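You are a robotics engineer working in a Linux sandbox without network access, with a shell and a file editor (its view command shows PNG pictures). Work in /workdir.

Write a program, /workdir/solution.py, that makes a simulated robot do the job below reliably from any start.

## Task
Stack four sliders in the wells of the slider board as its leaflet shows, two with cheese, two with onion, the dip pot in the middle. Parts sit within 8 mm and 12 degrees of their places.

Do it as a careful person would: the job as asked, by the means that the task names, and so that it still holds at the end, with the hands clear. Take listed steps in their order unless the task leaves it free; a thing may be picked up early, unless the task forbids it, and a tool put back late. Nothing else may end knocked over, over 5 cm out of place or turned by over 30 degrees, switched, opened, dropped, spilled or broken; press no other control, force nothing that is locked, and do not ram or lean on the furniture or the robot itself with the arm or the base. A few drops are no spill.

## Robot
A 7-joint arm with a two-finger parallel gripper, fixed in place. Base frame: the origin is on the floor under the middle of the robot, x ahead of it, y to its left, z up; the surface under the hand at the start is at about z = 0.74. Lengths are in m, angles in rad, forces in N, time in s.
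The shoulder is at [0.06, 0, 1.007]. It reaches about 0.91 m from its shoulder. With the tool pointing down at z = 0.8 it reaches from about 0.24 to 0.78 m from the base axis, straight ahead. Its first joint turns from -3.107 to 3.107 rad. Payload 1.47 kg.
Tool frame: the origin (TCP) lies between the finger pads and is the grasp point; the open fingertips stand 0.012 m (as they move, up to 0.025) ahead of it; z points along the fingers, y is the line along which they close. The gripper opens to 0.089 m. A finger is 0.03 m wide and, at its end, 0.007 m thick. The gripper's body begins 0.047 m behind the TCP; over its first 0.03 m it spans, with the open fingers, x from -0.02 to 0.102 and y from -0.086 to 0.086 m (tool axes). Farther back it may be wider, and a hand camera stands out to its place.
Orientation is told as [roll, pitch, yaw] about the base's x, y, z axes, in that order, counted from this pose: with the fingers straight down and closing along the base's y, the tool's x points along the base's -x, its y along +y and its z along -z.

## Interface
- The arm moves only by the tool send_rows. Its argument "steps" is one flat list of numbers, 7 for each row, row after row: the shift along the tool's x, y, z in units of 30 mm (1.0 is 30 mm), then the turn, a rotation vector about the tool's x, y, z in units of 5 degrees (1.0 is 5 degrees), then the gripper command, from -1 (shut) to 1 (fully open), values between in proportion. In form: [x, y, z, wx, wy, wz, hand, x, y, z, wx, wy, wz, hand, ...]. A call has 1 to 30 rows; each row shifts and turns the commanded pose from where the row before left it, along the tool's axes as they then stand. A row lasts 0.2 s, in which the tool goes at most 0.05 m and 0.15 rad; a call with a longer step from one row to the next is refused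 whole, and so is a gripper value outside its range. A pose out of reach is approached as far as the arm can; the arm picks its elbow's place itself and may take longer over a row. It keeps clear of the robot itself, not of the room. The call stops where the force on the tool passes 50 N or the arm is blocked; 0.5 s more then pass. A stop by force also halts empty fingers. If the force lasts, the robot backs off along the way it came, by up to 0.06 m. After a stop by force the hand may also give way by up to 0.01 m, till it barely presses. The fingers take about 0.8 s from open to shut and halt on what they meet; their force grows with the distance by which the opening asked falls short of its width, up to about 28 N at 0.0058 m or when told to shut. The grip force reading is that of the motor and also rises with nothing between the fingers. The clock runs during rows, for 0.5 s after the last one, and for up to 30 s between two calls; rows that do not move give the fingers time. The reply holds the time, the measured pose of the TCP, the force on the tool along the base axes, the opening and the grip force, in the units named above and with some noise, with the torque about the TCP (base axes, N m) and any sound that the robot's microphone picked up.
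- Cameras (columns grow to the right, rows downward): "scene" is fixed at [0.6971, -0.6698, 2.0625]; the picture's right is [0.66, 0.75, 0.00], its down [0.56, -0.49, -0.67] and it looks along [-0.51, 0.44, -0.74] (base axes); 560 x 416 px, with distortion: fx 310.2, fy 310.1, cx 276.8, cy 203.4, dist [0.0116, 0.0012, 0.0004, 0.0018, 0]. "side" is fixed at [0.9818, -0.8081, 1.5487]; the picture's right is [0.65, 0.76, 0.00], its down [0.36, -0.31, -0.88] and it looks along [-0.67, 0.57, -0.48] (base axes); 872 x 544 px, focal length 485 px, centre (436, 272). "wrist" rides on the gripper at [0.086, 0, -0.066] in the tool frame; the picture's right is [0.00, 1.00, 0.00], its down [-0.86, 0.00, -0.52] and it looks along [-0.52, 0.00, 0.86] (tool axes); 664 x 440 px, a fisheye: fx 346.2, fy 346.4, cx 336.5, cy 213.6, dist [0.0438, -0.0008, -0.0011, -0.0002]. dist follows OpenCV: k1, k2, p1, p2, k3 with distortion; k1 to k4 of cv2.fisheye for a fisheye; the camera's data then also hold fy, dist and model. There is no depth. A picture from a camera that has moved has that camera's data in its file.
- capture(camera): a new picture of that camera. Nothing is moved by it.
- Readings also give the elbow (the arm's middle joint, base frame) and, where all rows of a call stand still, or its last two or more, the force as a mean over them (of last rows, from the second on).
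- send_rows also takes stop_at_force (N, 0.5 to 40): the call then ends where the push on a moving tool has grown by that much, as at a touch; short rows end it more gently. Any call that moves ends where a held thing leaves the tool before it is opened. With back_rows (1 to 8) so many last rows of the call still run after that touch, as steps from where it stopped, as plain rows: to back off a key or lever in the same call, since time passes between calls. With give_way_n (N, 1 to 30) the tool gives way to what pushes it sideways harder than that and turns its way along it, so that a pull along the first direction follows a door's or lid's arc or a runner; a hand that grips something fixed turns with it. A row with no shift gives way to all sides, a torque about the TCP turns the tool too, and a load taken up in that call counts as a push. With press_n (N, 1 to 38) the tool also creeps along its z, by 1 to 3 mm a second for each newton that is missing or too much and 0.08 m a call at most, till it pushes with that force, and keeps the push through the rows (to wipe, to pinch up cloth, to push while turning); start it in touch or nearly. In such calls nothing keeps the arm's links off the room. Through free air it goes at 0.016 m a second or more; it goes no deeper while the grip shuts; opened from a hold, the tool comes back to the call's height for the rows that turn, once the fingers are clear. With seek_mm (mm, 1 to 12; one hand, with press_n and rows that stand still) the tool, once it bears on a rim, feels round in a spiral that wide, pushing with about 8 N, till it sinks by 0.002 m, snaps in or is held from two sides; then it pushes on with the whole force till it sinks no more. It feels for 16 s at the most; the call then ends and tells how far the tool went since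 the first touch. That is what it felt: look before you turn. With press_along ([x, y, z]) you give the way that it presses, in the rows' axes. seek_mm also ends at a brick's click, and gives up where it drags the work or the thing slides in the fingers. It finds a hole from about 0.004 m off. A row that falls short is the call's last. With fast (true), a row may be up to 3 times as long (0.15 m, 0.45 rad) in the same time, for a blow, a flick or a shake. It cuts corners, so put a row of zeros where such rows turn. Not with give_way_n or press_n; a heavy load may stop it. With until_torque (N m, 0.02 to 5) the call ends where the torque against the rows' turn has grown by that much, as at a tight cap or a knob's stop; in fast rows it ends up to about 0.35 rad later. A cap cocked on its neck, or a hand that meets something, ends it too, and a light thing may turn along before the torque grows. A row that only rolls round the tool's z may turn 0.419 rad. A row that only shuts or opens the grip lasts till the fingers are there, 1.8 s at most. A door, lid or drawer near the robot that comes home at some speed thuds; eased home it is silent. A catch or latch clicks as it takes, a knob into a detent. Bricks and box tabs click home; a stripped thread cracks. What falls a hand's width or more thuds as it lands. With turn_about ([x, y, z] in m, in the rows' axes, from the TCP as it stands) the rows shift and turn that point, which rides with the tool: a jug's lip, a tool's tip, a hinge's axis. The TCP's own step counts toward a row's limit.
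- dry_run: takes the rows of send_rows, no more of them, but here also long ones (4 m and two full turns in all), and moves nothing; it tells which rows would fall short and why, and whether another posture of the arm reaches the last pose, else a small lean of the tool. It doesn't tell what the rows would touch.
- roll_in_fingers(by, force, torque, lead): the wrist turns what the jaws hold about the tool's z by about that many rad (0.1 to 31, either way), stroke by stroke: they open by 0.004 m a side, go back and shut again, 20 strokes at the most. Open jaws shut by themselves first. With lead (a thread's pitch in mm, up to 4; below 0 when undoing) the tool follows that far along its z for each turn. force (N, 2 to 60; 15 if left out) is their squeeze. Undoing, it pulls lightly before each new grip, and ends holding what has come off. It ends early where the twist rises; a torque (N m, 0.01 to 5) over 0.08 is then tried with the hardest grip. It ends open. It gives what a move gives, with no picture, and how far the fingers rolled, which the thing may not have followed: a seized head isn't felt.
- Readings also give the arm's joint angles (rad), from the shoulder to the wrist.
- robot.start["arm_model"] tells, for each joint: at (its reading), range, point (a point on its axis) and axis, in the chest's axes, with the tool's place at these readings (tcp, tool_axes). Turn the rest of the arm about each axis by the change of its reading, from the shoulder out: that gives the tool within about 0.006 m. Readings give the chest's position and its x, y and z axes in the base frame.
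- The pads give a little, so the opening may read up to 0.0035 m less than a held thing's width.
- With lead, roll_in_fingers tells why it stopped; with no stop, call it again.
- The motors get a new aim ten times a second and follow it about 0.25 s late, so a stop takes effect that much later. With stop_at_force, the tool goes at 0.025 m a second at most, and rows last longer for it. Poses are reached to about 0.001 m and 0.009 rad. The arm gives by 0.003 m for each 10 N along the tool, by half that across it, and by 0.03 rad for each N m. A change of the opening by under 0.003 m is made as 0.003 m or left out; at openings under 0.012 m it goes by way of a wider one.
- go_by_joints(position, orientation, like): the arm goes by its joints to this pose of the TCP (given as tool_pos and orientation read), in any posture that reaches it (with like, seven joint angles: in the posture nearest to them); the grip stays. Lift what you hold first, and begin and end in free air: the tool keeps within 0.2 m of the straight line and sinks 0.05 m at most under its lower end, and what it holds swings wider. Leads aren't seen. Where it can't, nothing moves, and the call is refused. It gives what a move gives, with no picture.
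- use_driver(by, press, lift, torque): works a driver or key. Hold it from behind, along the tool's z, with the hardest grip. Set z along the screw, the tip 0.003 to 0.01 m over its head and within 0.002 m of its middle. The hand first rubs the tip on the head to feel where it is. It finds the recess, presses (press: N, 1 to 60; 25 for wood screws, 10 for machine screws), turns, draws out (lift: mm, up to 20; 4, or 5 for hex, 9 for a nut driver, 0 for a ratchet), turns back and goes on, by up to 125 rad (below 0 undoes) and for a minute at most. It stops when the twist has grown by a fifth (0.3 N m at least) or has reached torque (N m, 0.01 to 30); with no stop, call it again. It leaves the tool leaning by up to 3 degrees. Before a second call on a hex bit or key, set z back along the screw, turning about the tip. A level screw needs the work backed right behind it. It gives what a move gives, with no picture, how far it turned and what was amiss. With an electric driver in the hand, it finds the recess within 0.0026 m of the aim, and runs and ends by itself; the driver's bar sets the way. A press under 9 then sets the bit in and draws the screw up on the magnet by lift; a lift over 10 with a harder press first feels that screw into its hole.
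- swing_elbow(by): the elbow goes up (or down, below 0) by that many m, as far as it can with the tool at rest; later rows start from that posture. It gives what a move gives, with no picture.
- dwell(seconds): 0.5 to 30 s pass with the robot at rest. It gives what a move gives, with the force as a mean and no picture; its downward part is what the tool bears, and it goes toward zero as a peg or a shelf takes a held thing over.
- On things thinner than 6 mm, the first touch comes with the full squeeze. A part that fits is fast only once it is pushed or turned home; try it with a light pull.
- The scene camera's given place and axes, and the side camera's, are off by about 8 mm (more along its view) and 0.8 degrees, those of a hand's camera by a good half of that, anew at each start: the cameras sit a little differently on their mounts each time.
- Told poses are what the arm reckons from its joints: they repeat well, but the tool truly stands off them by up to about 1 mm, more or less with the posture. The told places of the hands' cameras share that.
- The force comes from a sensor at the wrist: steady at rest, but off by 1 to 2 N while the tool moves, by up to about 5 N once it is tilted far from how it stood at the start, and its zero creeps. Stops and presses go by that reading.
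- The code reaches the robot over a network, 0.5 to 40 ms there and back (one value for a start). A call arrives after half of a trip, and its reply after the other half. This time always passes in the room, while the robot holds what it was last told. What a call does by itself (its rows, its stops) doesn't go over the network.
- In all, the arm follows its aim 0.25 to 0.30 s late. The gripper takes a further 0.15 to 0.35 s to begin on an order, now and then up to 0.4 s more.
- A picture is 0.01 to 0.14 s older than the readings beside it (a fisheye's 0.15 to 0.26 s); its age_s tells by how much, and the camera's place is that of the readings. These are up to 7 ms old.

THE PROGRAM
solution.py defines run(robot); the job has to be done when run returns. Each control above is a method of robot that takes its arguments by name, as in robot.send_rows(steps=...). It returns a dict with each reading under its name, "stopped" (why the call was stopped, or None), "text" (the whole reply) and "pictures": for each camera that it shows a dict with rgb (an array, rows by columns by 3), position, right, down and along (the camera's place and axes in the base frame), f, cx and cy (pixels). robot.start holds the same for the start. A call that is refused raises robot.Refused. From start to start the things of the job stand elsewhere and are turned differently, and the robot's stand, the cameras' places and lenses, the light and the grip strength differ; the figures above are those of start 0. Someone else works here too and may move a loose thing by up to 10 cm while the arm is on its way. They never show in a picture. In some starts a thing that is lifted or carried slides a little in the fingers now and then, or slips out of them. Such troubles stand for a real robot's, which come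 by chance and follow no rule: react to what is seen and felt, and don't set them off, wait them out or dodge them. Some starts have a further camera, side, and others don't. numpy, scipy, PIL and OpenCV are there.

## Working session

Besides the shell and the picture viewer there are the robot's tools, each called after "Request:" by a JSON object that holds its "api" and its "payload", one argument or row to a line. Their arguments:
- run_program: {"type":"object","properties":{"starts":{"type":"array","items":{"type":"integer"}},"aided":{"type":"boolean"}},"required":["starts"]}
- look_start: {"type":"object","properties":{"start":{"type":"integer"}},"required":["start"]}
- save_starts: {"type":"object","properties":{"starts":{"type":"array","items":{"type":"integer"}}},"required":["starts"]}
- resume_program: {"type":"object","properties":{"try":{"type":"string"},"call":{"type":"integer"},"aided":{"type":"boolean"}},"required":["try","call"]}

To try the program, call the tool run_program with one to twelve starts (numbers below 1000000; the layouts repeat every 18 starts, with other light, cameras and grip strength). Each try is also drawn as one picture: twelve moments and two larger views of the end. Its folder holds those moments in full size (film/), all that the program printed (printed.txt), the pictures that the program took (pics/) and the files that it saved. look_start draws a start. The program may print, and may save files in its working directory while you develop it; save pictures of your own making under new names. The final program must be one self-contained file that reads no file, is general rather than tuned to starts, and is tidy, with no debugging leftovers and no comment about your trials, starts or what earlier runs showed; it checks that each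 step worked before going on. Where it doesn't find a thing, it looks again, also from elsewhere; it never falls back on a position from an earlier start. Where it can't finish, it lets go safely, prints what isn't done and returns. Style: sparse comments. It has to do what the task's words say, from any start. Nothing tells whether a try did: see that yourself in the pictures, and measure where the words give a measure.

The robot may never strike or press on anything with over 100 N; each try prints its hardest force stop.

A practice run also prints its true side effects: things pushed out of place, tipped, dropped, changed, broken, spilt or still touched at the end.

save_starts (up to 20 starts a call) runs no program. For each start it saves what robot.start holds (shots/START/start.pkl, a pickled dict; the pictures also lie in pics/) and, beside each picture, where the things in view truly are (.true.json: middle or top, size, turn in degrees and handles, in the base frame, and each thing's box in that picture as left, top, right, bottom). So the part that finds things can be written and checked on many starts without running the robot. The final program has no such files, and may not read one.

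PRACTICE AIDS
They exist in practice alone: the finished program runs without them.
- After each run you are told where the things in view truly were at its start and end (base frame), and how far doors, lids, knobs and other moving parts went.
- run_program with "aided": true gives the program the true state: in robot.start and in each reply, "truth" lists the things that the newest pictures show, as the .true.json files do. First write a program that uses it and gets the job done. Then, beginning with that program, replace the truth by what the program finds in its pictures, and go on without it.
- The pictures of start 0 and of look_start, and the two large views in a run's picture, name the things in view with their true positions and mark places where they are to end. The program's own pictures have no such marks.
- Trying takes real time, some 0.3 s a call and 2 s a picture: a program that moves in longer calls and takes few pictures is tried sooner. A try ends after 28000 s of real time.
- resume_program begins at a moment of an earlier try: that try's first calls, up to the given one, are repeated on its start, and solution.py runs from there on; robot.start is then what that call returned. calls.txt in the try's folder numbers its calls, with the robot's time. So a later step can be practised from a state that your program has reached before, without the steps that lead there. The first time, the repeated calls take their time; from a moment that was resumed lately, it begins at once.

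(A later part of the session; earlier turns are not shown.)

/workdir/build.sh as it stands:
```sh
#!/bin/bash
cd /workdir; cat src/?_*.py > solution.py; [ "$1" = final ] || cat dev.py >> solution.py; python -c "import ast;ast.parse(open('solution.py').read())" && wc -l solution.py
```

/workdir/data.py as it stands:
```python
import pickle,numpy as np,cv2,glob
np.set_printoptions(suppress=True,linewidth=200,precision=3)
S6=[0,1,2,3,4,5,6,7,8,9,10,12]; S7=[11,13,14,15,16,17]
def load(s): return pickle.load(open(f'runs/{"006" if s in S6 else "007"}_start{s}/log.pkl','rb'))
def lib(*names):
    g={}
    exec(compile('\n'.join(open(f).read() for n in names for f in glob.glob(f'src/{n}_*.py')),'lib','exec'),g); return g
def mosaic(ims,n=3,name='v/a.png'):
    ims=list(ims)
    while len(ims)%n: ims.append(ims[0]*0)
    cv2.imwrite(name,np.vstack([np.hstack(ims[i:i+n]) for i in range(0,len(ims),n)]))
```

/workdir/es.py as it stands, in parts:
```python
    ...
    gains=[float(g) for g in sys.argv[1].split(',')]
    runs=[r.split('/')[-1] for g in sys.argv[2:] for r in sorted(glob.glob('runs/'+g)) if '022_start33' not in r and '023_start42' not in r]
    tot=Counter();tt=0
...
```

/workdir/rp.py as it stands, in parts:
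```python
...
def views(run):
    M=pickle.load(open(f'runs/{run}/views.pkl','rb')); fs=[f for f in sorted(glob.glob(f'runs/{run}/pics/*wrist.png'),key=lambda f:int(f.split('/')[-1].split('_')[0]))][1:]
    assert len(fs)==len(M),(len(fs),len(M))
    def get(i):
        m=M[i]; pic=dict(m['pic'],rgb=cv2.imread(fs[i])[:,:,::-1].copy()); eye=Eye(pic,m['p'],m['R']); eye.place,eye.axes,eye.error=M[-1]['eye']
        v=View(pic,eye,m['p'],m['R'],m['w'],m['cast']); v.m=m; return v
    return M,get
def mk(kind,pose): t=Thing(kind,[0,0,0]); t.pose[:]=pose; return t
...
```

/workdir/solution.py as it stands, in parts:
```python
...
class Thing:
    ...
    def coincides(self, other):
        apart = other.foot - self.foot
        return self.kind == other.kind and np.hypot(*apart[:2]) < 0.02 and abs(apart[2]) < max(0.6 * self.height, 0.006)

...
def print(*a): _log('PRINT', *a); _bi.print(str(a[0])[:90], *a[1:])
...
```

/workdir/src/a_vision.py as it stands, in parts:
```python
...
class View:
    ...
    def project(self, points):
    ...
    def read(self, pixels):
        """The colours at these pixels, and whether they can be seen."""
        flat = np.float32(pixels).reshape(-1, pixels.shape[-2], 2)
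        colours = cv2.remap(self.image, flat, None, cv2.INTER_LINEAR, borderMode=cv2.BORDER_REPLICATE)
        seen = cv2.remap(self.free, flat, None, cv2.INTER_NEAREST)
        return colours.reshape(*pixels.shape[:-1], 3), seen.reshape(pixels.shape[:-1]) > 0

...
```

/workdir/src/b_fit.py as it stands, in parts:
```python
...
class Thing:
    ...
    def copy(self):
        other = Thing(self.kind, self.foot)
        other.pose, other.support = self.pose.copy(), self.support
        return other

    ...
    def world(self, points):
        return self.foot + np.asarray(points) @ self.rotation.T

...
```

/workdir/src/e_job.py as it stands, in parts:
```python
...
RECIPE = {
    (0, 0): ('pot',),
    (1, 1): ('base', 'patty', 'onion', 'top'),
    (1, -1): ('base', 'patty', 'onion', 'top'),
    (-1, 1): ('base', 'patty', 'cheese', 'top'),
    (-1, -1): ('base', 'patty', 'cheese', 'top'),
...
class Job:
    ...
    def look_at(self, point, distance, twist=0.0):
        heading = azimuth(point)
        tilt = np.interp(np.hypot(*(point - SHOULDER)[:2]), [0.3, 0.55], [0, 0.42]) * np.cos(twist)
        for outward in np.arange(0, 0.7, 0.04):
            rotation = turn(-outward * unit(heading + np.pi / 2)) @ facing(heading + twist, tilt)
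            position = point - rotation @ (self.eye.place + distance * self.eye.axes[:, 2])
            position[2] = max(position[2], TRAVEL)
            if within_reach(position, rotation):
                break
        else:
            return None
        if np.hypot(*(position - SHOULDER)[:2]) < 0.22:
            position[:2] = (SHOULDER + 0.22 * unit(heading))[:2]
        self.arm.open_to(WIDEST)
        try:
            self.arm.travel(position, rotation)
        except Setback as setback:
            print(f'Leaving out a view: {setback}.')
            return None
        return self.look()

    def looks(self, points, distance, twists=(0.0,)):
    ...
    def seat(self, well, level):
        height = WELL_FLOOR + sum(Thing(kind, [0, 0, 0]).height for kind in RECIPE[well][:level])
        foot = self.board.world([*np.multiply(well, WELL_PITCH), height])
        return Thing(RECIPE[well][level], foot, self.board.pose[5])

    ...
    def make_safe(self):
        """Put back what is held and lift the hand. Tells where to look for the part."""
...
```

View /workdir/runs/030_start57/film.png

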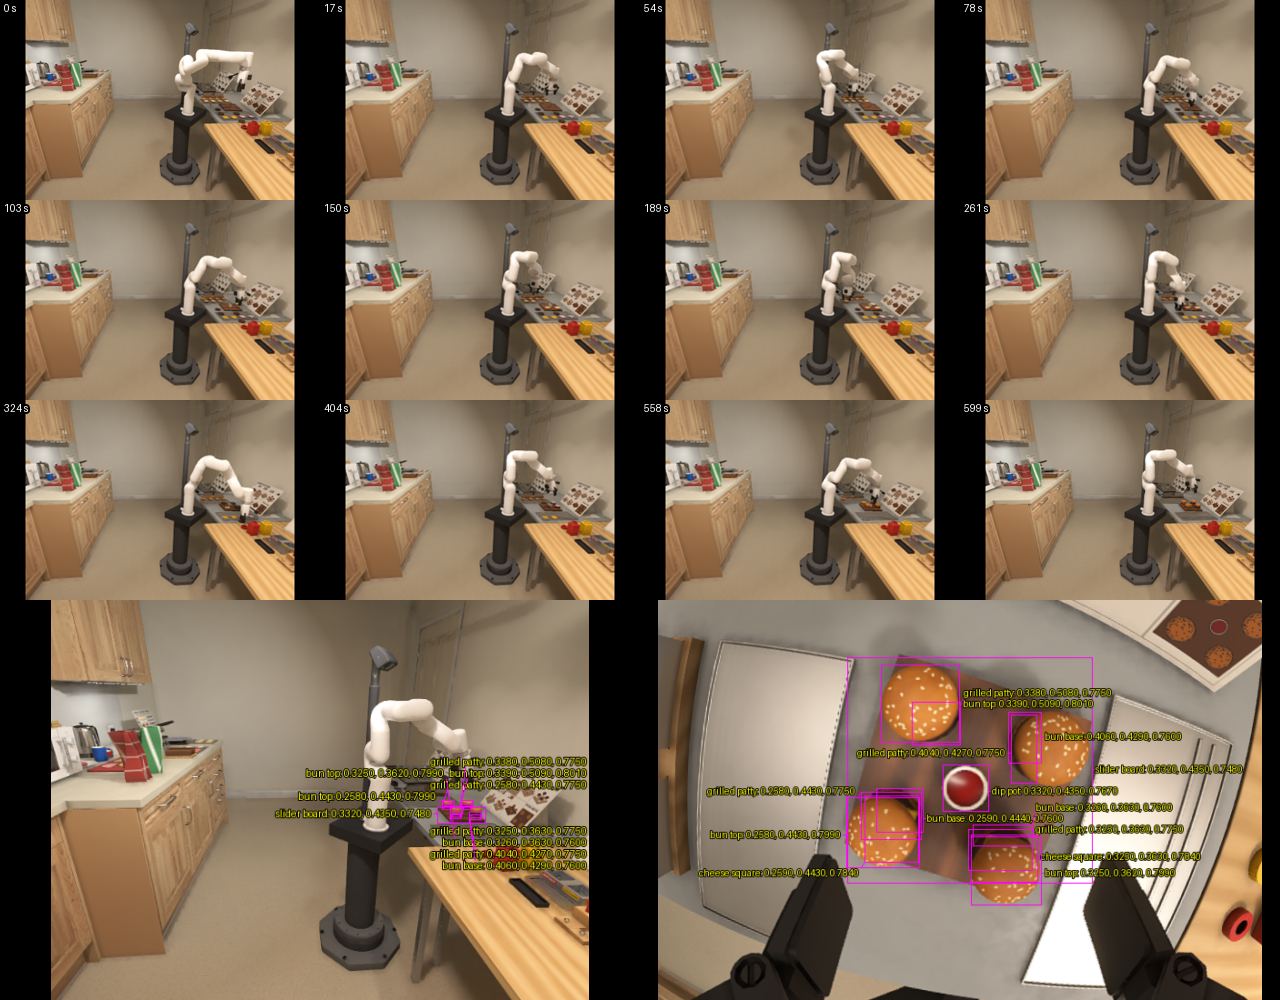

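```bash
cd /workdir && cat > lf.py <<'E'
from rp import *
ims=[]
runs=[r.split('/')[-1] for g in ('019*','022*','023_start33') for r in sorted(glob.glob('runs/'+g)) if '022_start33' not in r]
for run in runs:
    M,get=views(run); b=mk('board',M[11]['board'])
    v=get(6) 
    best=None
    for i in (0,1,3,5,6,7):
        v=get(i)
        u,w=np.meshgrid(np.linspace(0.24,-0.24,480),np.linspace(0.25,0,250))
        P=b.world(np.dstack([0.2+0.5*w,u,0.866*w])); px=np.float32(v.project(P))
        s=v.read(px)[1].mean()
        if best is None or s>best[0]: best=s,cv2.remap(v.picture['rgb'][:,:,::-1].copy(),px,None,cv2.INTER_CUBIC)
    im=best[1]; cv2.putText(im,run[9:],(4,16),0,0.6,(0,255,0),2); ims.append(im)
mosaic(ims,4)
E
python lf.py
```

```text
(no output)
```

View /workdir/v/a.png

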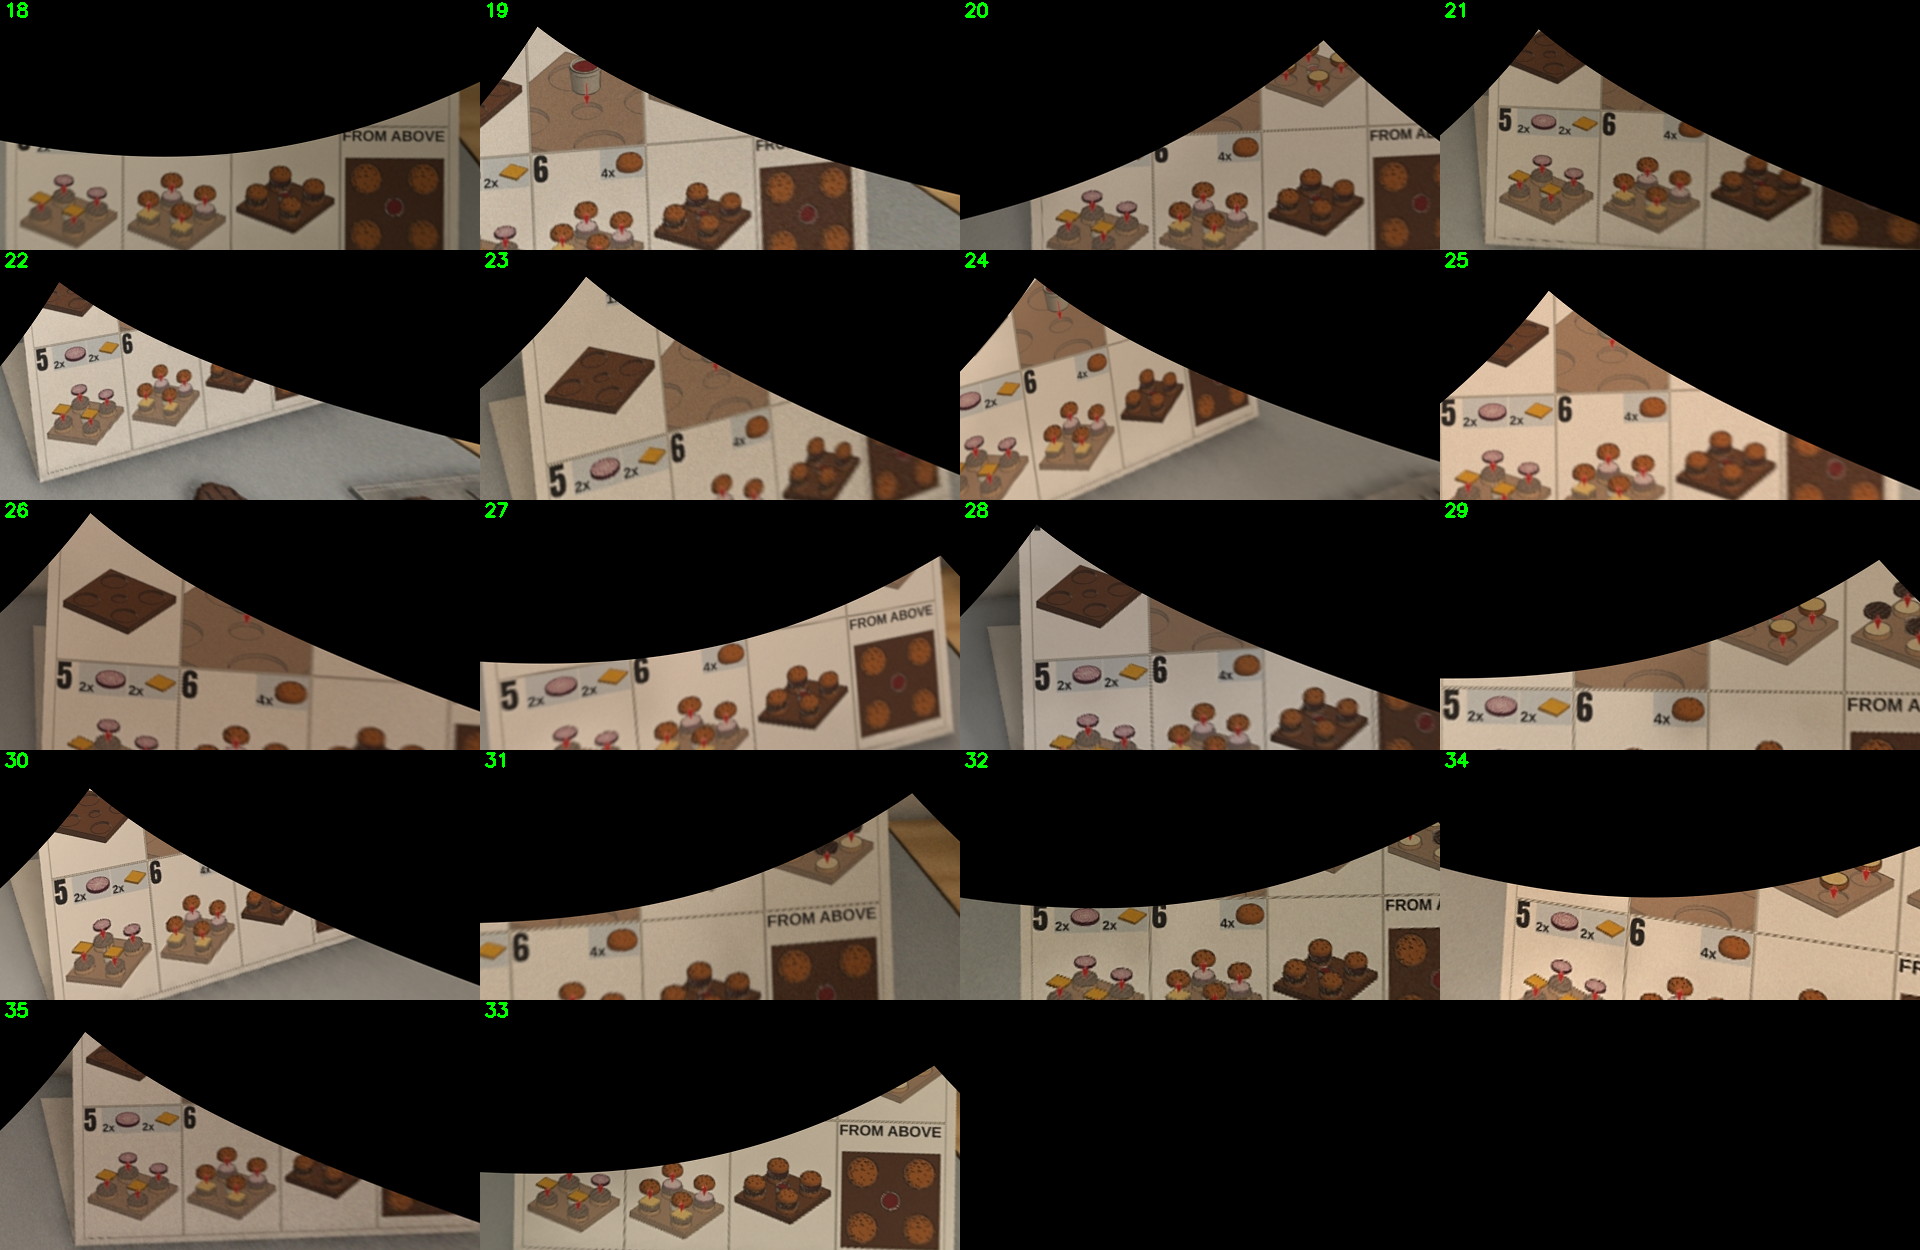

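```bash
cd /workdir && ./build.sh final && awk 'length>120{print FILENAME": "FNR": "length": "$0}' src/*.py; python -m pyflakes solution.py 2>&1 | head; grep -n "#" solution.py; python - <<'E'
import ast,re
s=open('/workdir/solution.py').read(); t=ast.parse(s)
names=[n.name for n in ast.walk(t) if isinstance(n,(ast.FunctionDef,ast.ClassDef))]+[x.id for n in t.body if isinstance(n,ast.Assign) for y in n.targets for x in ast.walk(y) if isinstance(x,ast.Name)]
print([n for n in names if len(re.findall(r'\b'+n+r'\b',s))<2])
E
```

```text
1042 solution.py
src/e_job.py: 372: 122:             fallen = [part for part in self.loose if level < len(RECIPE[well]) and self.seat(well, level).coincides(part)]
python3.13: No module named pyflakes
65:        # An overexposed channel is taken to be no darker than the others, so that white stays white.
129:# Shapes are (radius, height) profiles in mm; for squares the radius is half the side.
140:# Edges within the outline: radius, height, and how the colour changes outward.
314:# Hue in degrees, saturation and brightness, each from and to.
324:# The same where the red is overexposed.
356:        return seen.mean(), 0.0  # A ring, not a disc.
453:            # On the board a part may lie at any height, and it takes two views to tell which.
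535:        # The joints move in steps, so a reading tells only roughly where the arm now aims.
609:# Wells count (away from the robot, to the left) from the middle of the board.
618:# The opening to ask for, the opening that it gives on the part, and the fingertips' height over its foot.
628:# Where to look for parts, in the board's frame.
['run']
```

```bash
cd /workdir && python - <<'E'
p='src/e_job.py'; s=open(p).read()
s=s.replace("""            fallen = [part for part in self.loose if level < len(RECIPE[well]) and self.seat(well, level).coincides(part)]
""","""            fallen = [part for part in self.loose
                      if level < len(RECIPE[well]) and self.seat(well, level).coincides(part)]
""")
s=s.replace("""    except Setback as setback:
        print(f'Stopping: {setback}.')
        try:
            job.make_safe()
        except Setback as further:""","""    except (Setback, robot.Refused) as setback:
        print(f'Stopping: {setback}.')
        try:
            job.make_safe()
        except (Setback, robot.Refused) as further:""")
open(p,'w').write(s)
p='src/a_vision.py'; s=open(p).read()
s='"""Stack four sliders and the dip pot on the slider board, guided by the wrist camera and by touch."""\n'+s
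open(p,'w').write(s)
E
./build.sh final; awk 'length>120' solution.py; ls runs/030_start57 runs/030_start57/film; head -5 runs/030_start57/calls.txt; cat runs/030_start57/printed.txt; grep -n "open(\|pickle\|truth" solution.py
```

```text
1044 solution.py
runs/030_start57:
calls.txt
film
film.png
pics
printed.txt
solution.py
trace.txt
views.pkl

runs/030_start57/film:
00_0s.png
01_17s.png
02_54s.png
03_78s.png
04_103s.png
05_150s.png
06_189s.png
07_261s.png
08_324s.png
09_404s.png
10_558s.png
11_599s.png
1 0.1 s capture
2 5.4 s send_rows
3 7.0 s go_by_joints
4 10.2 s send_rows
5 11.3 s dwell
Done: four sliders and the dip pot are on the board.
```

Request:
{"api": "run_program", "payload": {
  "starts": [216,217,218,219,220,221,222,223,224]
}}

```text
start 216: the program ran to its end; ended at 205 s after 170 calls; force stops 0; side effects: none; picture: runs/031_start216/film.png
truly, at the start (base frame, m): slider board middle [0.455, 0.466, 0.748], turned -46.0 degrees; dip pot middle [0.524, 0.59, 0.755], turned -137.0 degrees; bun base middle [0.215, 0.48, 0.752], turned 138.0 degrees; grilled patty middle [0.417, 0.209, 0.751], turned 136.0 degrees; cheese square middle [0.477, 0.151, 0.751], turned -44.0 degrees; bun top middle [0.167, 0.568, 0.756], turned -107.0 degrees; bun base middle [0.271, 0.542, 0.752], turned -152.0 degrees; grilled patty middle [0.475, 0.269, 0.751], turned 171.0 degrees; cheese square middle [0.535, 0.21, 0.751], turned -38.0 degrees; bun top middle [0.247, 0.383, 0.752], turned 52.0 degrees; bun base middle [0.326, 0.604, 0.752], turned -82.0 degrees; grilled patty middle [0.344, 0.345, 0.747], turned -94.0 degrees; onion slice middle [0.593, 0.269, 0.752], turned -32.0 degrees; bun top middle [0.263, 0.66, 0.756],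 turned -122.0 degrees; bun base middle [0.381, 0.665, 0.752], turned -12.0 degrees; grilled patty middle [0.597, 0.381, 0.751], turned -51.0 degrees
truly, at the end (base frame, m): slider board middle [0.455, 0.466, 0.748], turned -46.0 degrees; dip pot middle [0.512, 0.563, 0.761], turned -149.0 degrees; bun base middle [0.215, 0.48, 0.752], turned 138.0 degrees; grilled patty middle [0.417, 0.209, 0.751], turned 136.0 degrees; cheese square middle [0.477, 0.151, 0.751], turned -44.0 degrees; bun top middle [0.167, 0.568, 0.756], turned -107.0 degrees; bun base middle [0.271, 0.542, 0.752], turned -152.0 degrees; grilled patty middle [0.475, 0.269, 0.751], turned 171.0 degrees; cheese square middle [0.535, 0.21, 0.751], turned -38.0 degrees; bun top middle [0.247, 0.383, 0.752], turned 52.0 degrees; bun base middle [0.326, 0.604, 0.752], turned -82.0 degrees; grilled patty middle [0.344, 0.345, 0.747], turned -94.0 degrees; onion slice middle [0.593, 0.269, 0.752], turned -32.0 degrees; bun top middle [0.263, 0.66, 0.756], turned -122.0 degrees; bun base middle [0.381, 0.665, 0.752], turned -12.0 degrees; grilled patty middle [0.597, 0.381, 0.751], turned -51.0 degrees
Trying again: the dip pot slipped out of the fingers.
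Stopping: no dip pot was found.
Not done: 1 x dip pot, 4 x bun base, 4 x patty, 2 x onion, 2 x cheese, 4 x bun top

start 217: the program ran to its end; ended at 585 s after 433 calls; force stops 0; side effects: none; picture: runs/031_start217/film.png
truly, at the start (base frame, m): slider board middle [0.261, 0.573, 0.748], turned -55.0 degrees; dip pot middle [0.128, 0.49, 0.755], turned -146.0 degrees; bun base middle [0.021, 0.586, 0.752], turned 133.0 degrees; grilled patty middle [0.235, 0.329, 0.751], turned -66.0 degrees; cheese square middle [0.307, 0.269, 0.751], turned -46.0 degrees; bun top middle [-0.036, 0.647, 0.756], turned 133.0 degrees; bun base middle [0.082, 0.643, 0.752], turned -157.0 degrees; grilled patty middle [0.309, 0.387, 0.751], turned 169.0 degrees; cheese square middle [0.367, 0.327, 0.751], turned -40.0 degrees; bun top middle [0.024, 0.704, 0.756], turned -177.0 degrees; bun base middle [0.142, 0.7, 0.752], turned -87.0 degrees; grilled patty middle [0.369, 0.445, 0.751], turned -156.0 degrees; onion slice middle [0.427, 0.384, 0.752], turned -34.0 degrees; bun top middle [0.085, 0.761, 0.756], turned -127.0 degrees; bun base middle [0.203, 0.757, 0.752], turned -17.0 degrees; grilled patty middle [0.363, 0.224, 0.747], turned -139.0 degrees
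truly, at the end (base frame, m): slider board middle [0.261, 0.573, 0.748], turned -55.0 degrees; dip pot middle [0.261, 0.574, 0.767], turned 167.0 degrees; bun base middle [0.189, 0.587, 0.76], turned 74.0 degrees; grilled patty middle [0.333, 0.56, 0.775], turned -92.0 degrees; cheese square middle [0.248, 0.5, 0.784], turned -55.0 degrees; bun top middle [0.189, 0.586, 0.799], turned 69.0 degrees; bun base middle [0.248, 0.5, 0.76], turned 150.0 degrees; grilled patty middle [0.274, 0.645, 0.775], turned 146.0 degrees; cheese square middle [0.189, 0.587, 0.784], turned -55.0 degrees; bun top middle [0.249, 0.501, 0.799], turned 126.0 degrees; bun base middle [0.273, 0.647, 0.76], turned -135.0 degrees; grilled patty middle [0.188, 0.586, 0.775], turned -177.0 degrees; onion slice middle [0.333, 0.56, 0.785], turned -44.0 degrees; bun top middle [0.274, 0.646, 0.801], turned -180.0 degrees; bun base middle [0.333, 0.561, 0.76], turned -61.0 degrees; grilled patty middle [0.248, 0.501, 0.775], turned -111.0 degrees
Done: four sliders and the dip pot are on the board.

start 218: the program ran to its end; ended at 595 s after 445 calls; force stops 0; side effects: none; picture: runs/031_start218/film.png
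truly, at the start (base frame, m): slider board middle [0.377, 0.546, 0.748], turned -45.0 degrees; dip pot middle [0.23, 0.405, 0.755], turned 24.0 degrees; bun base middle [0.112, 0.516, 0.752], turned 135.0 degrees; grilled patty middle [0.257, 0.316, 0.747], turned -12.0 degrees; cheese square middle [0.428, 0.26, 0.751], turned -49.0 degrees; bun top middle [0.053, 0.575, 0.756], turned 135.0 degrees; bun base middle [0.169, 0.452, 0.748], turned -127.0 degrees; grilled patty middle [0.436, 0.378, 0.751], turned 166.0 degrees; cheese square middle [0.491, 0.315, 0.751], turned -43.0 degrees; bun top middle [0.111, 0.634, 0.756], turned -175.0 degrees; bun base middle [0.229, 0.634, 0.752], turned -85.0 degrees; grilled patty middle [0.498, 0.432, 0.751], turned -159.0 degrees; onion slice middle [0.553, 0.369, 0.752], turned -37.0 degrees; bun top middle [0.169, 0.693, 0.756], turned -125.0 degrees; bun base middle [0.287, 0.693, 0.752], turned -15.0 degrees; grilled patty middle [0.561, 0.487, 0.751], turned -124.0 degrees
truly, at the end (base frame, m): slider board middle [0.378, 0.546, 0.748], turned -45.0 degrees; dip pot middle [0.378, 0.546, 0.767], turned 1.0 degrees; bun base middle [0.305, 0.546, 0.76], turned 96.0 degrees; grilled patty middle [0.45, 0.545, 0.775], turned -25.0 degrees; cheese square middle [0.378, 0.473, 0.784], turned -44.0 degrees; bun top middle [0.304, 0.547, 0.799], turned 97.0 degrees; bun base middle [0.377, 0.473, 0.76], turned -159.0 degrees; grilled patty middle [0.304, 0.546, 0.775], turned 166.0 degrees; cheese square middle [0.304, 0.546, 0.784], turned -46.0 degrees; bun top middle [0.378, 0.62, 0.801], turned 145.0 degrees; bun base middle [0.379, 0.62, 0.76], turned -115.0 degrees; grilled patty middle [0.378, 0.62,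 0.775], turned -159.0 degrees; onion slice middle [0.378, 0.62, 0.785], turned -33.0 degrees; bun top middle [0.378, 0.473, 0.799], turned -161.0 degrees; bun base middle [0.451, 0.546, 0.76], turned -49.0 degrees; grilled patty middle [0.376, 0.472, 0.775], turned -123.0 degrees
Trying again: the bun top is no longer where it was seen.
Done: four sliders and the dip pot are on the board.

start 219: the program ran to its end; ended at 590 s after 432 calls; force stops 0; side effects: none; picture: runs/031_start219/film.png
truly, at the start (base frame, m): slider board middle [0.332, 0.435, 0.748], turned -141.0 degrees; dip pot middle [0.157, 0.32, 0.755], turned -54.0 degrees; bun base middle [0.066, 0.419, 0.752], turned 133.0 degrees; grilled patty middle [0.512, 0.164, 0.747], turned 137.0 degrees; cheese square middle [0.379, 0.138, 0.751], turned -45.0 degrees; bun top middle [0.009, 0.48, 0.756], turned 133.0 degrees; bun base middle [0.127, 0.475, 0.752], turned -157.0 degrees; grilled patty middle [0.32, 0.192, 0.751], turned 143.0 degrees; cheese square middle [0.437, 0.197, 0.751], turned -39.0 degrees; bun top middle [0.07, 0.537, 0.756], turned -177.0 degrees; bun base middle [0.188, 0.531, 0.752], turned -87.0 degrees; grilled patty middle [0.253, 0.288, 0.747], turned -115.0 degrees; onion slice middle [0.496, 0.256, 0.752], turned -33.0 degrees; bun top middle [0.13, 0.593, 0.756], turned -127.0 degrees; bun base middle [0.248, 0.588, 0.752], turned -17.0 degrees; grilled patty middle [0.431, 0.3, 0.751], turned -53.0 degrees
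truly, at the end (base frame, m): slider board middle [0.332, 0.435, 0.748], turned -141.0 degrees; dip pot middle [0.332, 0.436, 0.767], turned -87.0 degrees; bun base middle [0.259, 0.443, 0.76], turned 83.0 degrees; grilled patty middle [0.324, 0.363, 0.775], turned 157.0 degrees; cheese square middle [0.325, 0.363, 0.784], turned -51.0 degrees; bun top middle [0.259, 0.443, 0.799], turned 75.0 degrees; bun base middle [0.338, 0.509, 0.76], turned 160.0 degrees; grilled patty middle [0.259, 0.443, 0.775], turned 146.0 degrees; cheese square middle [0.259, 0.442, 0.784], turned -51.0 degrees; bun top middle [0.339, 0.509, 0.801], turned 133.0 degrees; bun base middle [0.325, 0.363, 0.76], turned -124.0 degrees; grilled patty middle [0.405, 0.428, 0.775], turned -132.0 degrees; onion slice middle [0.405, 0.429, 0.785], turned -24.0 degrees; bun top middle [0.324, 0.363, 0.799], turned -172.0 degrees; bun base middle [0.405, 0.428, 0.76], turned -50.0 degrees; grilled patty middle [0.339, 0.509, 0.775], turned -38.0 degrees
Done: four sliders and the dip pot are on the board.

start 220: the program ran to its end; ended at 596 s after 441 calls; force stops 0; side effects: none; picture: runs/031_start220/film.png
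truly, at the start (base frame, m): slider board middle [0.257, 0.51, 0.748], turned -53.0 degrees; dip pot middle [0.09, 0.418, 0.755], turned 88.0 degrees; bun base middle [0.059, 0.539, 0.752], turned 135.0 degrees; grilled patty middle [0.302, 0.319, 0.751], turned 131.0 degrees; cheese square middle [0.357, 0.256, 0.751], turned -49.0 degrees; bun top middle [-0.001, 0.598, 0.756], turned 135.0 degrees; bun base middle [0.117, 0.598, 0.752], turned -155.0 degrees; grilled patty middle [0.387, 0.64, 0.747], turned 146.0 degrees; cheese square middle [0.419, 0.31, 0.751], turned -43.0 degrees; bun top middle [0.057, 0.657, 0.756], turned -175.0 degrees; bun base middle [0.176, 0.657, 0.752], turned -85.0 degrees; grilled patty middle [0.426, 0.428, 0.751], turned -159.0 degrees; onion slice middle [0.482, 0.365, 0.752], turned -37.0 degrees; bun top middle [0.116, 0.716, 0.756], turned -125.0 degrees; bun base middle [0.234, 0.716, 0.752], turned -15.0 degrees; grilled patty middle [0.489, 0.483, 0.751], turned -124.0 degrees
truly, at the end (base frame, m): slider board middle [0.257, 0.51, 0.748], turned -53.0 degrees; dip pot middle [0.257, 0.511, 0.767], turned 39.0 degrees; bun base middle [0.185, 0.521, 0.76], turned 82.0 degrees; grilled patty middle [0.185, 0.52, 0.775], turned 116.0 degrees; cheese square middle [0.246, 0.439, 0.784], turned -53.0 degrees; bun top middle [0.185, 0.522, 0.799], turned 76.0 degrees; bun base middle [0.247, 0.438, 0.76], turned 158.0 degrees; grilled patty middle [0.33, 0.5, 0.775], turned 96.0 degrees; cheese square middle [0.185, 0.521, 0.784], turned -53.0 degrees; bun top middle [0.246, 0.437, 0.799], turned 137.0 degrees; bun base middle [0.331, 0.5, 0.76], turned -128.0 degrees; grilled patty middle [0.246, 0.438, 0.775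], turned -164.0 degrees; onion slice middle [0.268, 0.584, 0.785], turned -41.0 degrees; bun top middle [0.33, 0.5, 0.801], turned -173.0 degrees; bun base middle [0.268, 0.583, 0.76], turned -69.0 degrees; grilled patty middle [0.267, 0.583, 0.775], turned -128.0 degrees
Done: four sliders and the dip pot are on the board.

start 221: the program ran to its end; ended at 613 s after 461 calls; force stops 0; side effects: none; picture: runs/031_start221/film.png
truly, at the start (base frame, m): slider board middle [0.371, 0.467, 0.748], turned -53.0 degrees; dip pot middle [0.286, 0.296, 0.755], turned 9.0 degrees; bun base middle [0.128, 0.462, 0.752], turned 134.0 degrees; grilled patty middle [0.356, 0.226, 0.751], turned 134.0 degrees; cheese square middle [0.414, 0.165, 0.751], turned -46.0 degrees; bun top middle [0.07, 0.522, 0.756], turned 134.0 degrees; bun base middle [0.194, 0.381, 0.748], turned -86.0 degrees; grilled patty middle [0.416, 0.283, 0.751], turned 169.0 degrees; cheese square middle [0.474, 0.222, 0.751], turned -40.0 degrees; bun top middle [0.129, 0.58, 0.756], turned -176.0 degrees; bun base middle [0.205, 0.536, 0.752], turned 44.0 degrees; grilled patty middle [0.476, 0.34, 0.751], turned -156.0 degrees; onion slice middle [0.534, 0.28, 0.752], turned -34.0 degrees; bun top middle [0.189, 0.637, 0.756], turned -126.0 degrees; bun base middle [0.307, 0.634, 0.752], turned -16.0 degrees; grilled patty middle [0.536, 0.398, 0.751], turned -121.0 degrees
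truly, at the end (base frame, m): slider board middle [0.371, 0.467, 0.748], turned -53.0 degrees; dip pot middle [0.37, 0.467, 0.767], turned -7.0 degrees; bun base middle [0.298, 0.476, 0.76], turned 90.0 degrees; grilled patty middle [0.36, 0.395, 0.775], turned 134.0 degrees; cheese square middle [0.361, 0.395, 0.784], turned -53.0 degrees; bun top middle [0.297, 0.476, 0.799], turned 82.0 degrees; bun base middle [0.361, 0.395, 0.76], turned -119.0 degrees; grilled patty middle [0.443, 0.456, 0.775], turned 164.0 degrees; cheese square middle [0.297, 0.478, 0.784], turned -53.0 degrees; bun top middle [0.381, 0.54, 0.801], turned 138.0 degrees; bun base middle [0.381, 0.539, 0.76], turned 6.0 degrees; grilled patty middle [0.298, 0.477, 0.775], turned -159.0 degrees; onion slice middle [0.445, 0.457, 0.785], turned -28.0 degrees; bun top middle [0.361, 0.395, 0.799], turned -168.0 degrees; bun base middle [0.444, 0.456, 0.76], turned -55.0 degrees; grilled patty middle [0.379, 0.539, 0.775], turned -124.0 degrees
Trying again: the bun base slipped out of the fingers.
Done: four sliders and the dip pot are on the board.

start 222: the program ran to its end; ended at 620 s after 494 calls; force stops 0; side effects: none; picture: runs/031_start222/film.png
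truly, at the start (base frame, m): slider board middle [0.344, 0.529, 0.748], turned -56.0 degrees; dip pot middle [0.215, 0.383, 0.755], turned -48.0 degrees; bun base middle [0.174, 0.469, 0.748], turned -16.0 degrees; grilled patty middle [0.284, 0.346, 0.747], turned 12.0 degrees; cheese square middle [0.449, 0.251, 0.751], turned -43.0 degrees; bun top middle [0.043, 0.582, 0.756], turned 135.0 degrees; bun base middle [0.161, 0.58, 0.752], turned -155.0 degrees; grilled patty middle [0.445, 0.369, 0.751], turned 172.0 degrees; cheese square middle [0.506, 0.311, 0.751], turned -37.0 degrees; bun top middle [0.103, 0.64, 0.756], turned -175.0 degrees; bun base middle [0.416, 0.669, 0.748], turned 132.0 degrees; grilled patty middle [0.502, 0.429, 0.751], turned -153.0 degrees; onion slice middle [0.563, 0.372, 0.752], turned -31.0 degrees; bun top middle [0.162, 0.698, 0.756], turned -125.0 degrees; bun base middle [0.28, 0.696, 0.752], turned -15.0 degrees; grilled patty middle [0.558, 0.49, 0.751], turned -118.0 degrees
truly, at the end (base frame, m): slider board middle [0.344, 0.529, 0.748], turned -56.0 degrees; dip pot middle [0.344, 0.529, 0.767], turned -82.0 degrees; bun base middle [0.331, 0.457, 0.76], turned -57.0 degrees; grilled patty middle [0.272, 0.543, 0.775], turned -11.0 degrees; cheese square middle [0.449, 0.251, 0.751], turned -43.0 degrees; bun top middle [0.043, 0.582, 0.756], turned 135.0 degrees; bun base middle [0.271, 0.543, 0.76], turned 159.0 degrees; grilled patty middle [0.331, 0.457, 0.775], turned 162.0 degrees; cheese square middle [0.506, 0.311, 0.751], turned -37.0 degrees; bun top middle [0.103, 0.64, 0.756], turned -175.0 degrees; bun base middle [0.417, 0.515, 0.76], turned 89.0 degrees; grilled patty middle [0.356, 0.601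, 0.775], turned -157.0 degrees; onion slice middle [0.563, 0.372, 0.752], turned -31.0 degrees; bun top middle [0.162, 0.698, 0.756], turned -125.0 degrees; bun base middle [0.358, 0.602, 0.76], turned -54.0 degrees; grilled patty middle [0.528, 0.496, 0.754], turned -108.0 degrees
Trying again: the patty slipped out of the fingers.
Trying again: the patty slipped out of the fingers.
Trying again: the patty slipped out of the fingers.
Trying again: the patty slipped out of the fingers.
Trying again: the patty slipped out of the fingers.
Trying again: the patty slipped out of the fingers.
Trying again: the patty slipped out of the fingers.
Trying again: the patty slipped out of the fingers.
Trying again: the patty slipped out of the fingers.
Trying again: the patty slipped out of the fingers.
Stopping: the patty could not be placed.
Not done: 1 x patty, 2 x onion, 2 x cheese, 4 x bun top

start 223: the program ran to its end; ended at 592 s after 440 calls; force stops 0; side effects: none; picture: runs/031_start223/film.png
truly, at the start (base frame, m): slider board middle [0.373, 0.5, 0.748], turned -52.0 degrees; dip pot middle [0.289, 0.373, 0.755], turned 162.0 degrees; bun base middle [0.136, 0.493, 0.752], turned 135.0 degrees; grilled patty middle [0.181, 0.401, 0.747], turned -174.0 degrees; cheese square middle [0.43, 0.167, 0.751], turned -44.0 degrees; bun top middle [0.076, 0.552, 0.756], turned 135.0 degrees; bun base middle [0.194, 0.552, 0.752], turned -155.0 degrees; grilled patty middle [0.269, 0.28, 0.747], turned -144.0 degrees; cheese square middle [0.487, 0.227, 0.751], turned -38.0 degrees; bun top middle [0.135, 0.611, 0.756], turned -175.0 degrees; bun base middle [0.253, 0.611, 0.752], turned -85.0 degrees; grilled patty middle [0.353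, 0.224, 0.751], turned -167.0 degrees; onion slice middle [0.544, 0.287, 0.752], turned -32.0 degrees; bun top middle [0.193, 0.67, 0.756], turned -125.0 degrees; bun base middle [0.311, 0.67, 0.752], turned -15.0 degrees; grilled patty middle [0.482, 0.358, 0.751], turned 168.0 degrees
truly, at the end (base frame, m): slider board middle [0.373, 0.5, 0.748], turned -52.0 degrees; dip pot middle [0.374, 0.501, 0.767], turned 142.0 degrees; bun base middle [0.302, 0.509, 0.76], turned 92.0 degrees; grilled patty middle [0.366, 0.428, 0.775], turned 150.0 degrees; cheese square middle [0.365, 0.427, 0.784], turned -51.0 degrees; bun top middle [0.302, 0.509, 0.799], turned 85.0 degrees; bun base middle [0.366, 0.428, 0.76], turned 167.0 degrees; grilled patty middle [0.446, 0.492, 0.775], turned -160.0 degrees; cheese square middle [0.301, 0.51, 0.784], turned -51.0 degrees; bun top middle [0.365, 0.428, 0.799], turned 140.0 degrees; bun base middle [0.383, 0.574, 0.76], turned -119.0 degrees; grilled patty middle [0.301, 0.509, 0.775], turned -170.0 degrees; onion slice middle [0.448, 0.492, 0.785], turned -23.0 degrees; bun top middle [0.383, 0.574, 0.801], turned -165.0 degrees; bun base middle [0.447, 0.493, 0.76], turned -53.0 degrees; grilled patty middle [0.383, 0.574, 0.775], turned 166.0 degrees
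Done: four sliders and the dip pot are on the board.

start 224: the program ran to its end; ended at 621 s after 464 calls; force stops 0; side effects: none; picture: runs/031_start224/film.png
truly, at the start (base frame, m): slider board middle [0.282, 0.598, 0.748], turned -47.0 degrees; dip pot middle [0.191, 0.501, 0.755], turned 54.0 degrees; bun base middle [0.014, 0.562, 0.752], turned 136.0 degrees; grilled patty middle [0.249, 0.339, 0.751], turned 135.0 degrees; cheese square middle [0.308, 0.28, 0.751], turned -45.0 degrees; bun top middle [-0.047, 0.621, 0.756], turned 136.0 degrees; bun base middle [0.071, 0.621, 0.752], turned -154.0 degrees; grilled patty middle [0.307, 0.398, 0.751], turned 170.0 degrees; cheese square middle [0.367, 0.338, 0.751], turned -39.0 degrees; bun top middle [0.011, 0.68, 0.756], turned -174.0 degrees; bun base middle [0.129, 0.681, 0.752], turned -84.0 degrees; grilled patty middle [0.353, 0.224, 0.747], turned 38.0 degrees; onion slice middle [0.425, 0.397, 0.752], turned -33.0 degrees; bun top middle [0.115, 0.471, 0.752], turned 154.0 degrees; bun base middle [0.187, 0.74, 0.752], turned -14.0 degrees; grilled patty middle [0.425, 0.515, 0.751], turned -120.0 degrees
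truly, at the end (base frame, m): slider board middle [0.282, 0.598, 0.748], turned -47.0 degrees; dip pot middle [0.283, 0.598, 0.767], turned 21.0 degrees; bun base middle [0.209, 0.601, 0.76], turned 83.0 degrees; grilled patty middle [0.356, 0.595, 0.775], turned 117.0 degrees; cheese square middle [0.28, 0.525, 0.784], turned -47.0 degrees; bun top middle [0.286, 0.672, 0.801], turned 75.0 degrees; bun base middle [0.285, 0.672, 0.76], turned 160.0 degrees; grilled patty middle [0.209, 0.6, 0.775], turned 155.0 degrees; cheese square middle [0.209, 0.6, 0.784], turned -47.0 degrees; bun top middle [0.281, 0.525, 0.799], turned 134.0 degrees; bun base middle [0.28, 0.525, 0.76], turned -126.0 degrees; grilled patty middle [0.279, 0.525, 0.775], turned 36.0 degrees; onion slice middle [0.356, 0.596, 0.785], turned -37.0 degrees; bun top middle [0.357, 0.595, 0.801], turned 113.0 degrees; bun base middle [0.356, 0.596, 0.76], turned -52.0 degrees; grilled patty middle [0.285, 0.672, 0.775], turned -132.0 degrees
Trying again: the bun top slipped out of the fingers.
Done: four sliders and the dip pot are on the board.
```

```bash
cd /workdir && ls runs/031_start216/pics | head -30; python - <<'E'
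from data import *
fs=sorted(glob.glob('runs/031_start216/pics/*wrist.png'),key=lambda f:int(f.split('/')[-1].split('_')[0]))
ims=[]
for f in fs[12:21]:
    im=cv2.imread(f); cv2.putText(im,f.split('/')[-1],(4,16),0,0.6,(0,255,0),2); ims.append(im)
mosaic(ims,3)
fs=sorted(glob.glob('runs/031_start222/pics/*wrist.png'),key=lambda f:int(f.split('/')[-1].split('_')[0])); print(len(fs))
ims=[]
for f in fs[-15:-3]:
    im=cv2.imread(f); cv2.putText(im,f.split('/')[-1],(4,16),0,0.6,(0,255,0),2); ims.append(im)
mosaic(ims,3,'v/b.png')
E
```

```text
000_scene.json
000_scene.png
000_side.json
000_side.png
000_wrist.json
000_wrist.png
001_scene.json
001_scene.png
005_wrist.json
005_wrist.png
008_wrist.json
008_wrist.png
012_wrist.json
012_wrist.png
016_wrist.json
016_wrist.png
019_wrist.json
019_wrist.png
023_wrist.json
023_wrist.png
026_wrist.json
026_wrist.png
030_wrist.json
030_wrist.png
033_wrist.json
033_wrist.png
037_wrist.json
037_wrist.png
040_wrist.json
040_wrist.png
94
```

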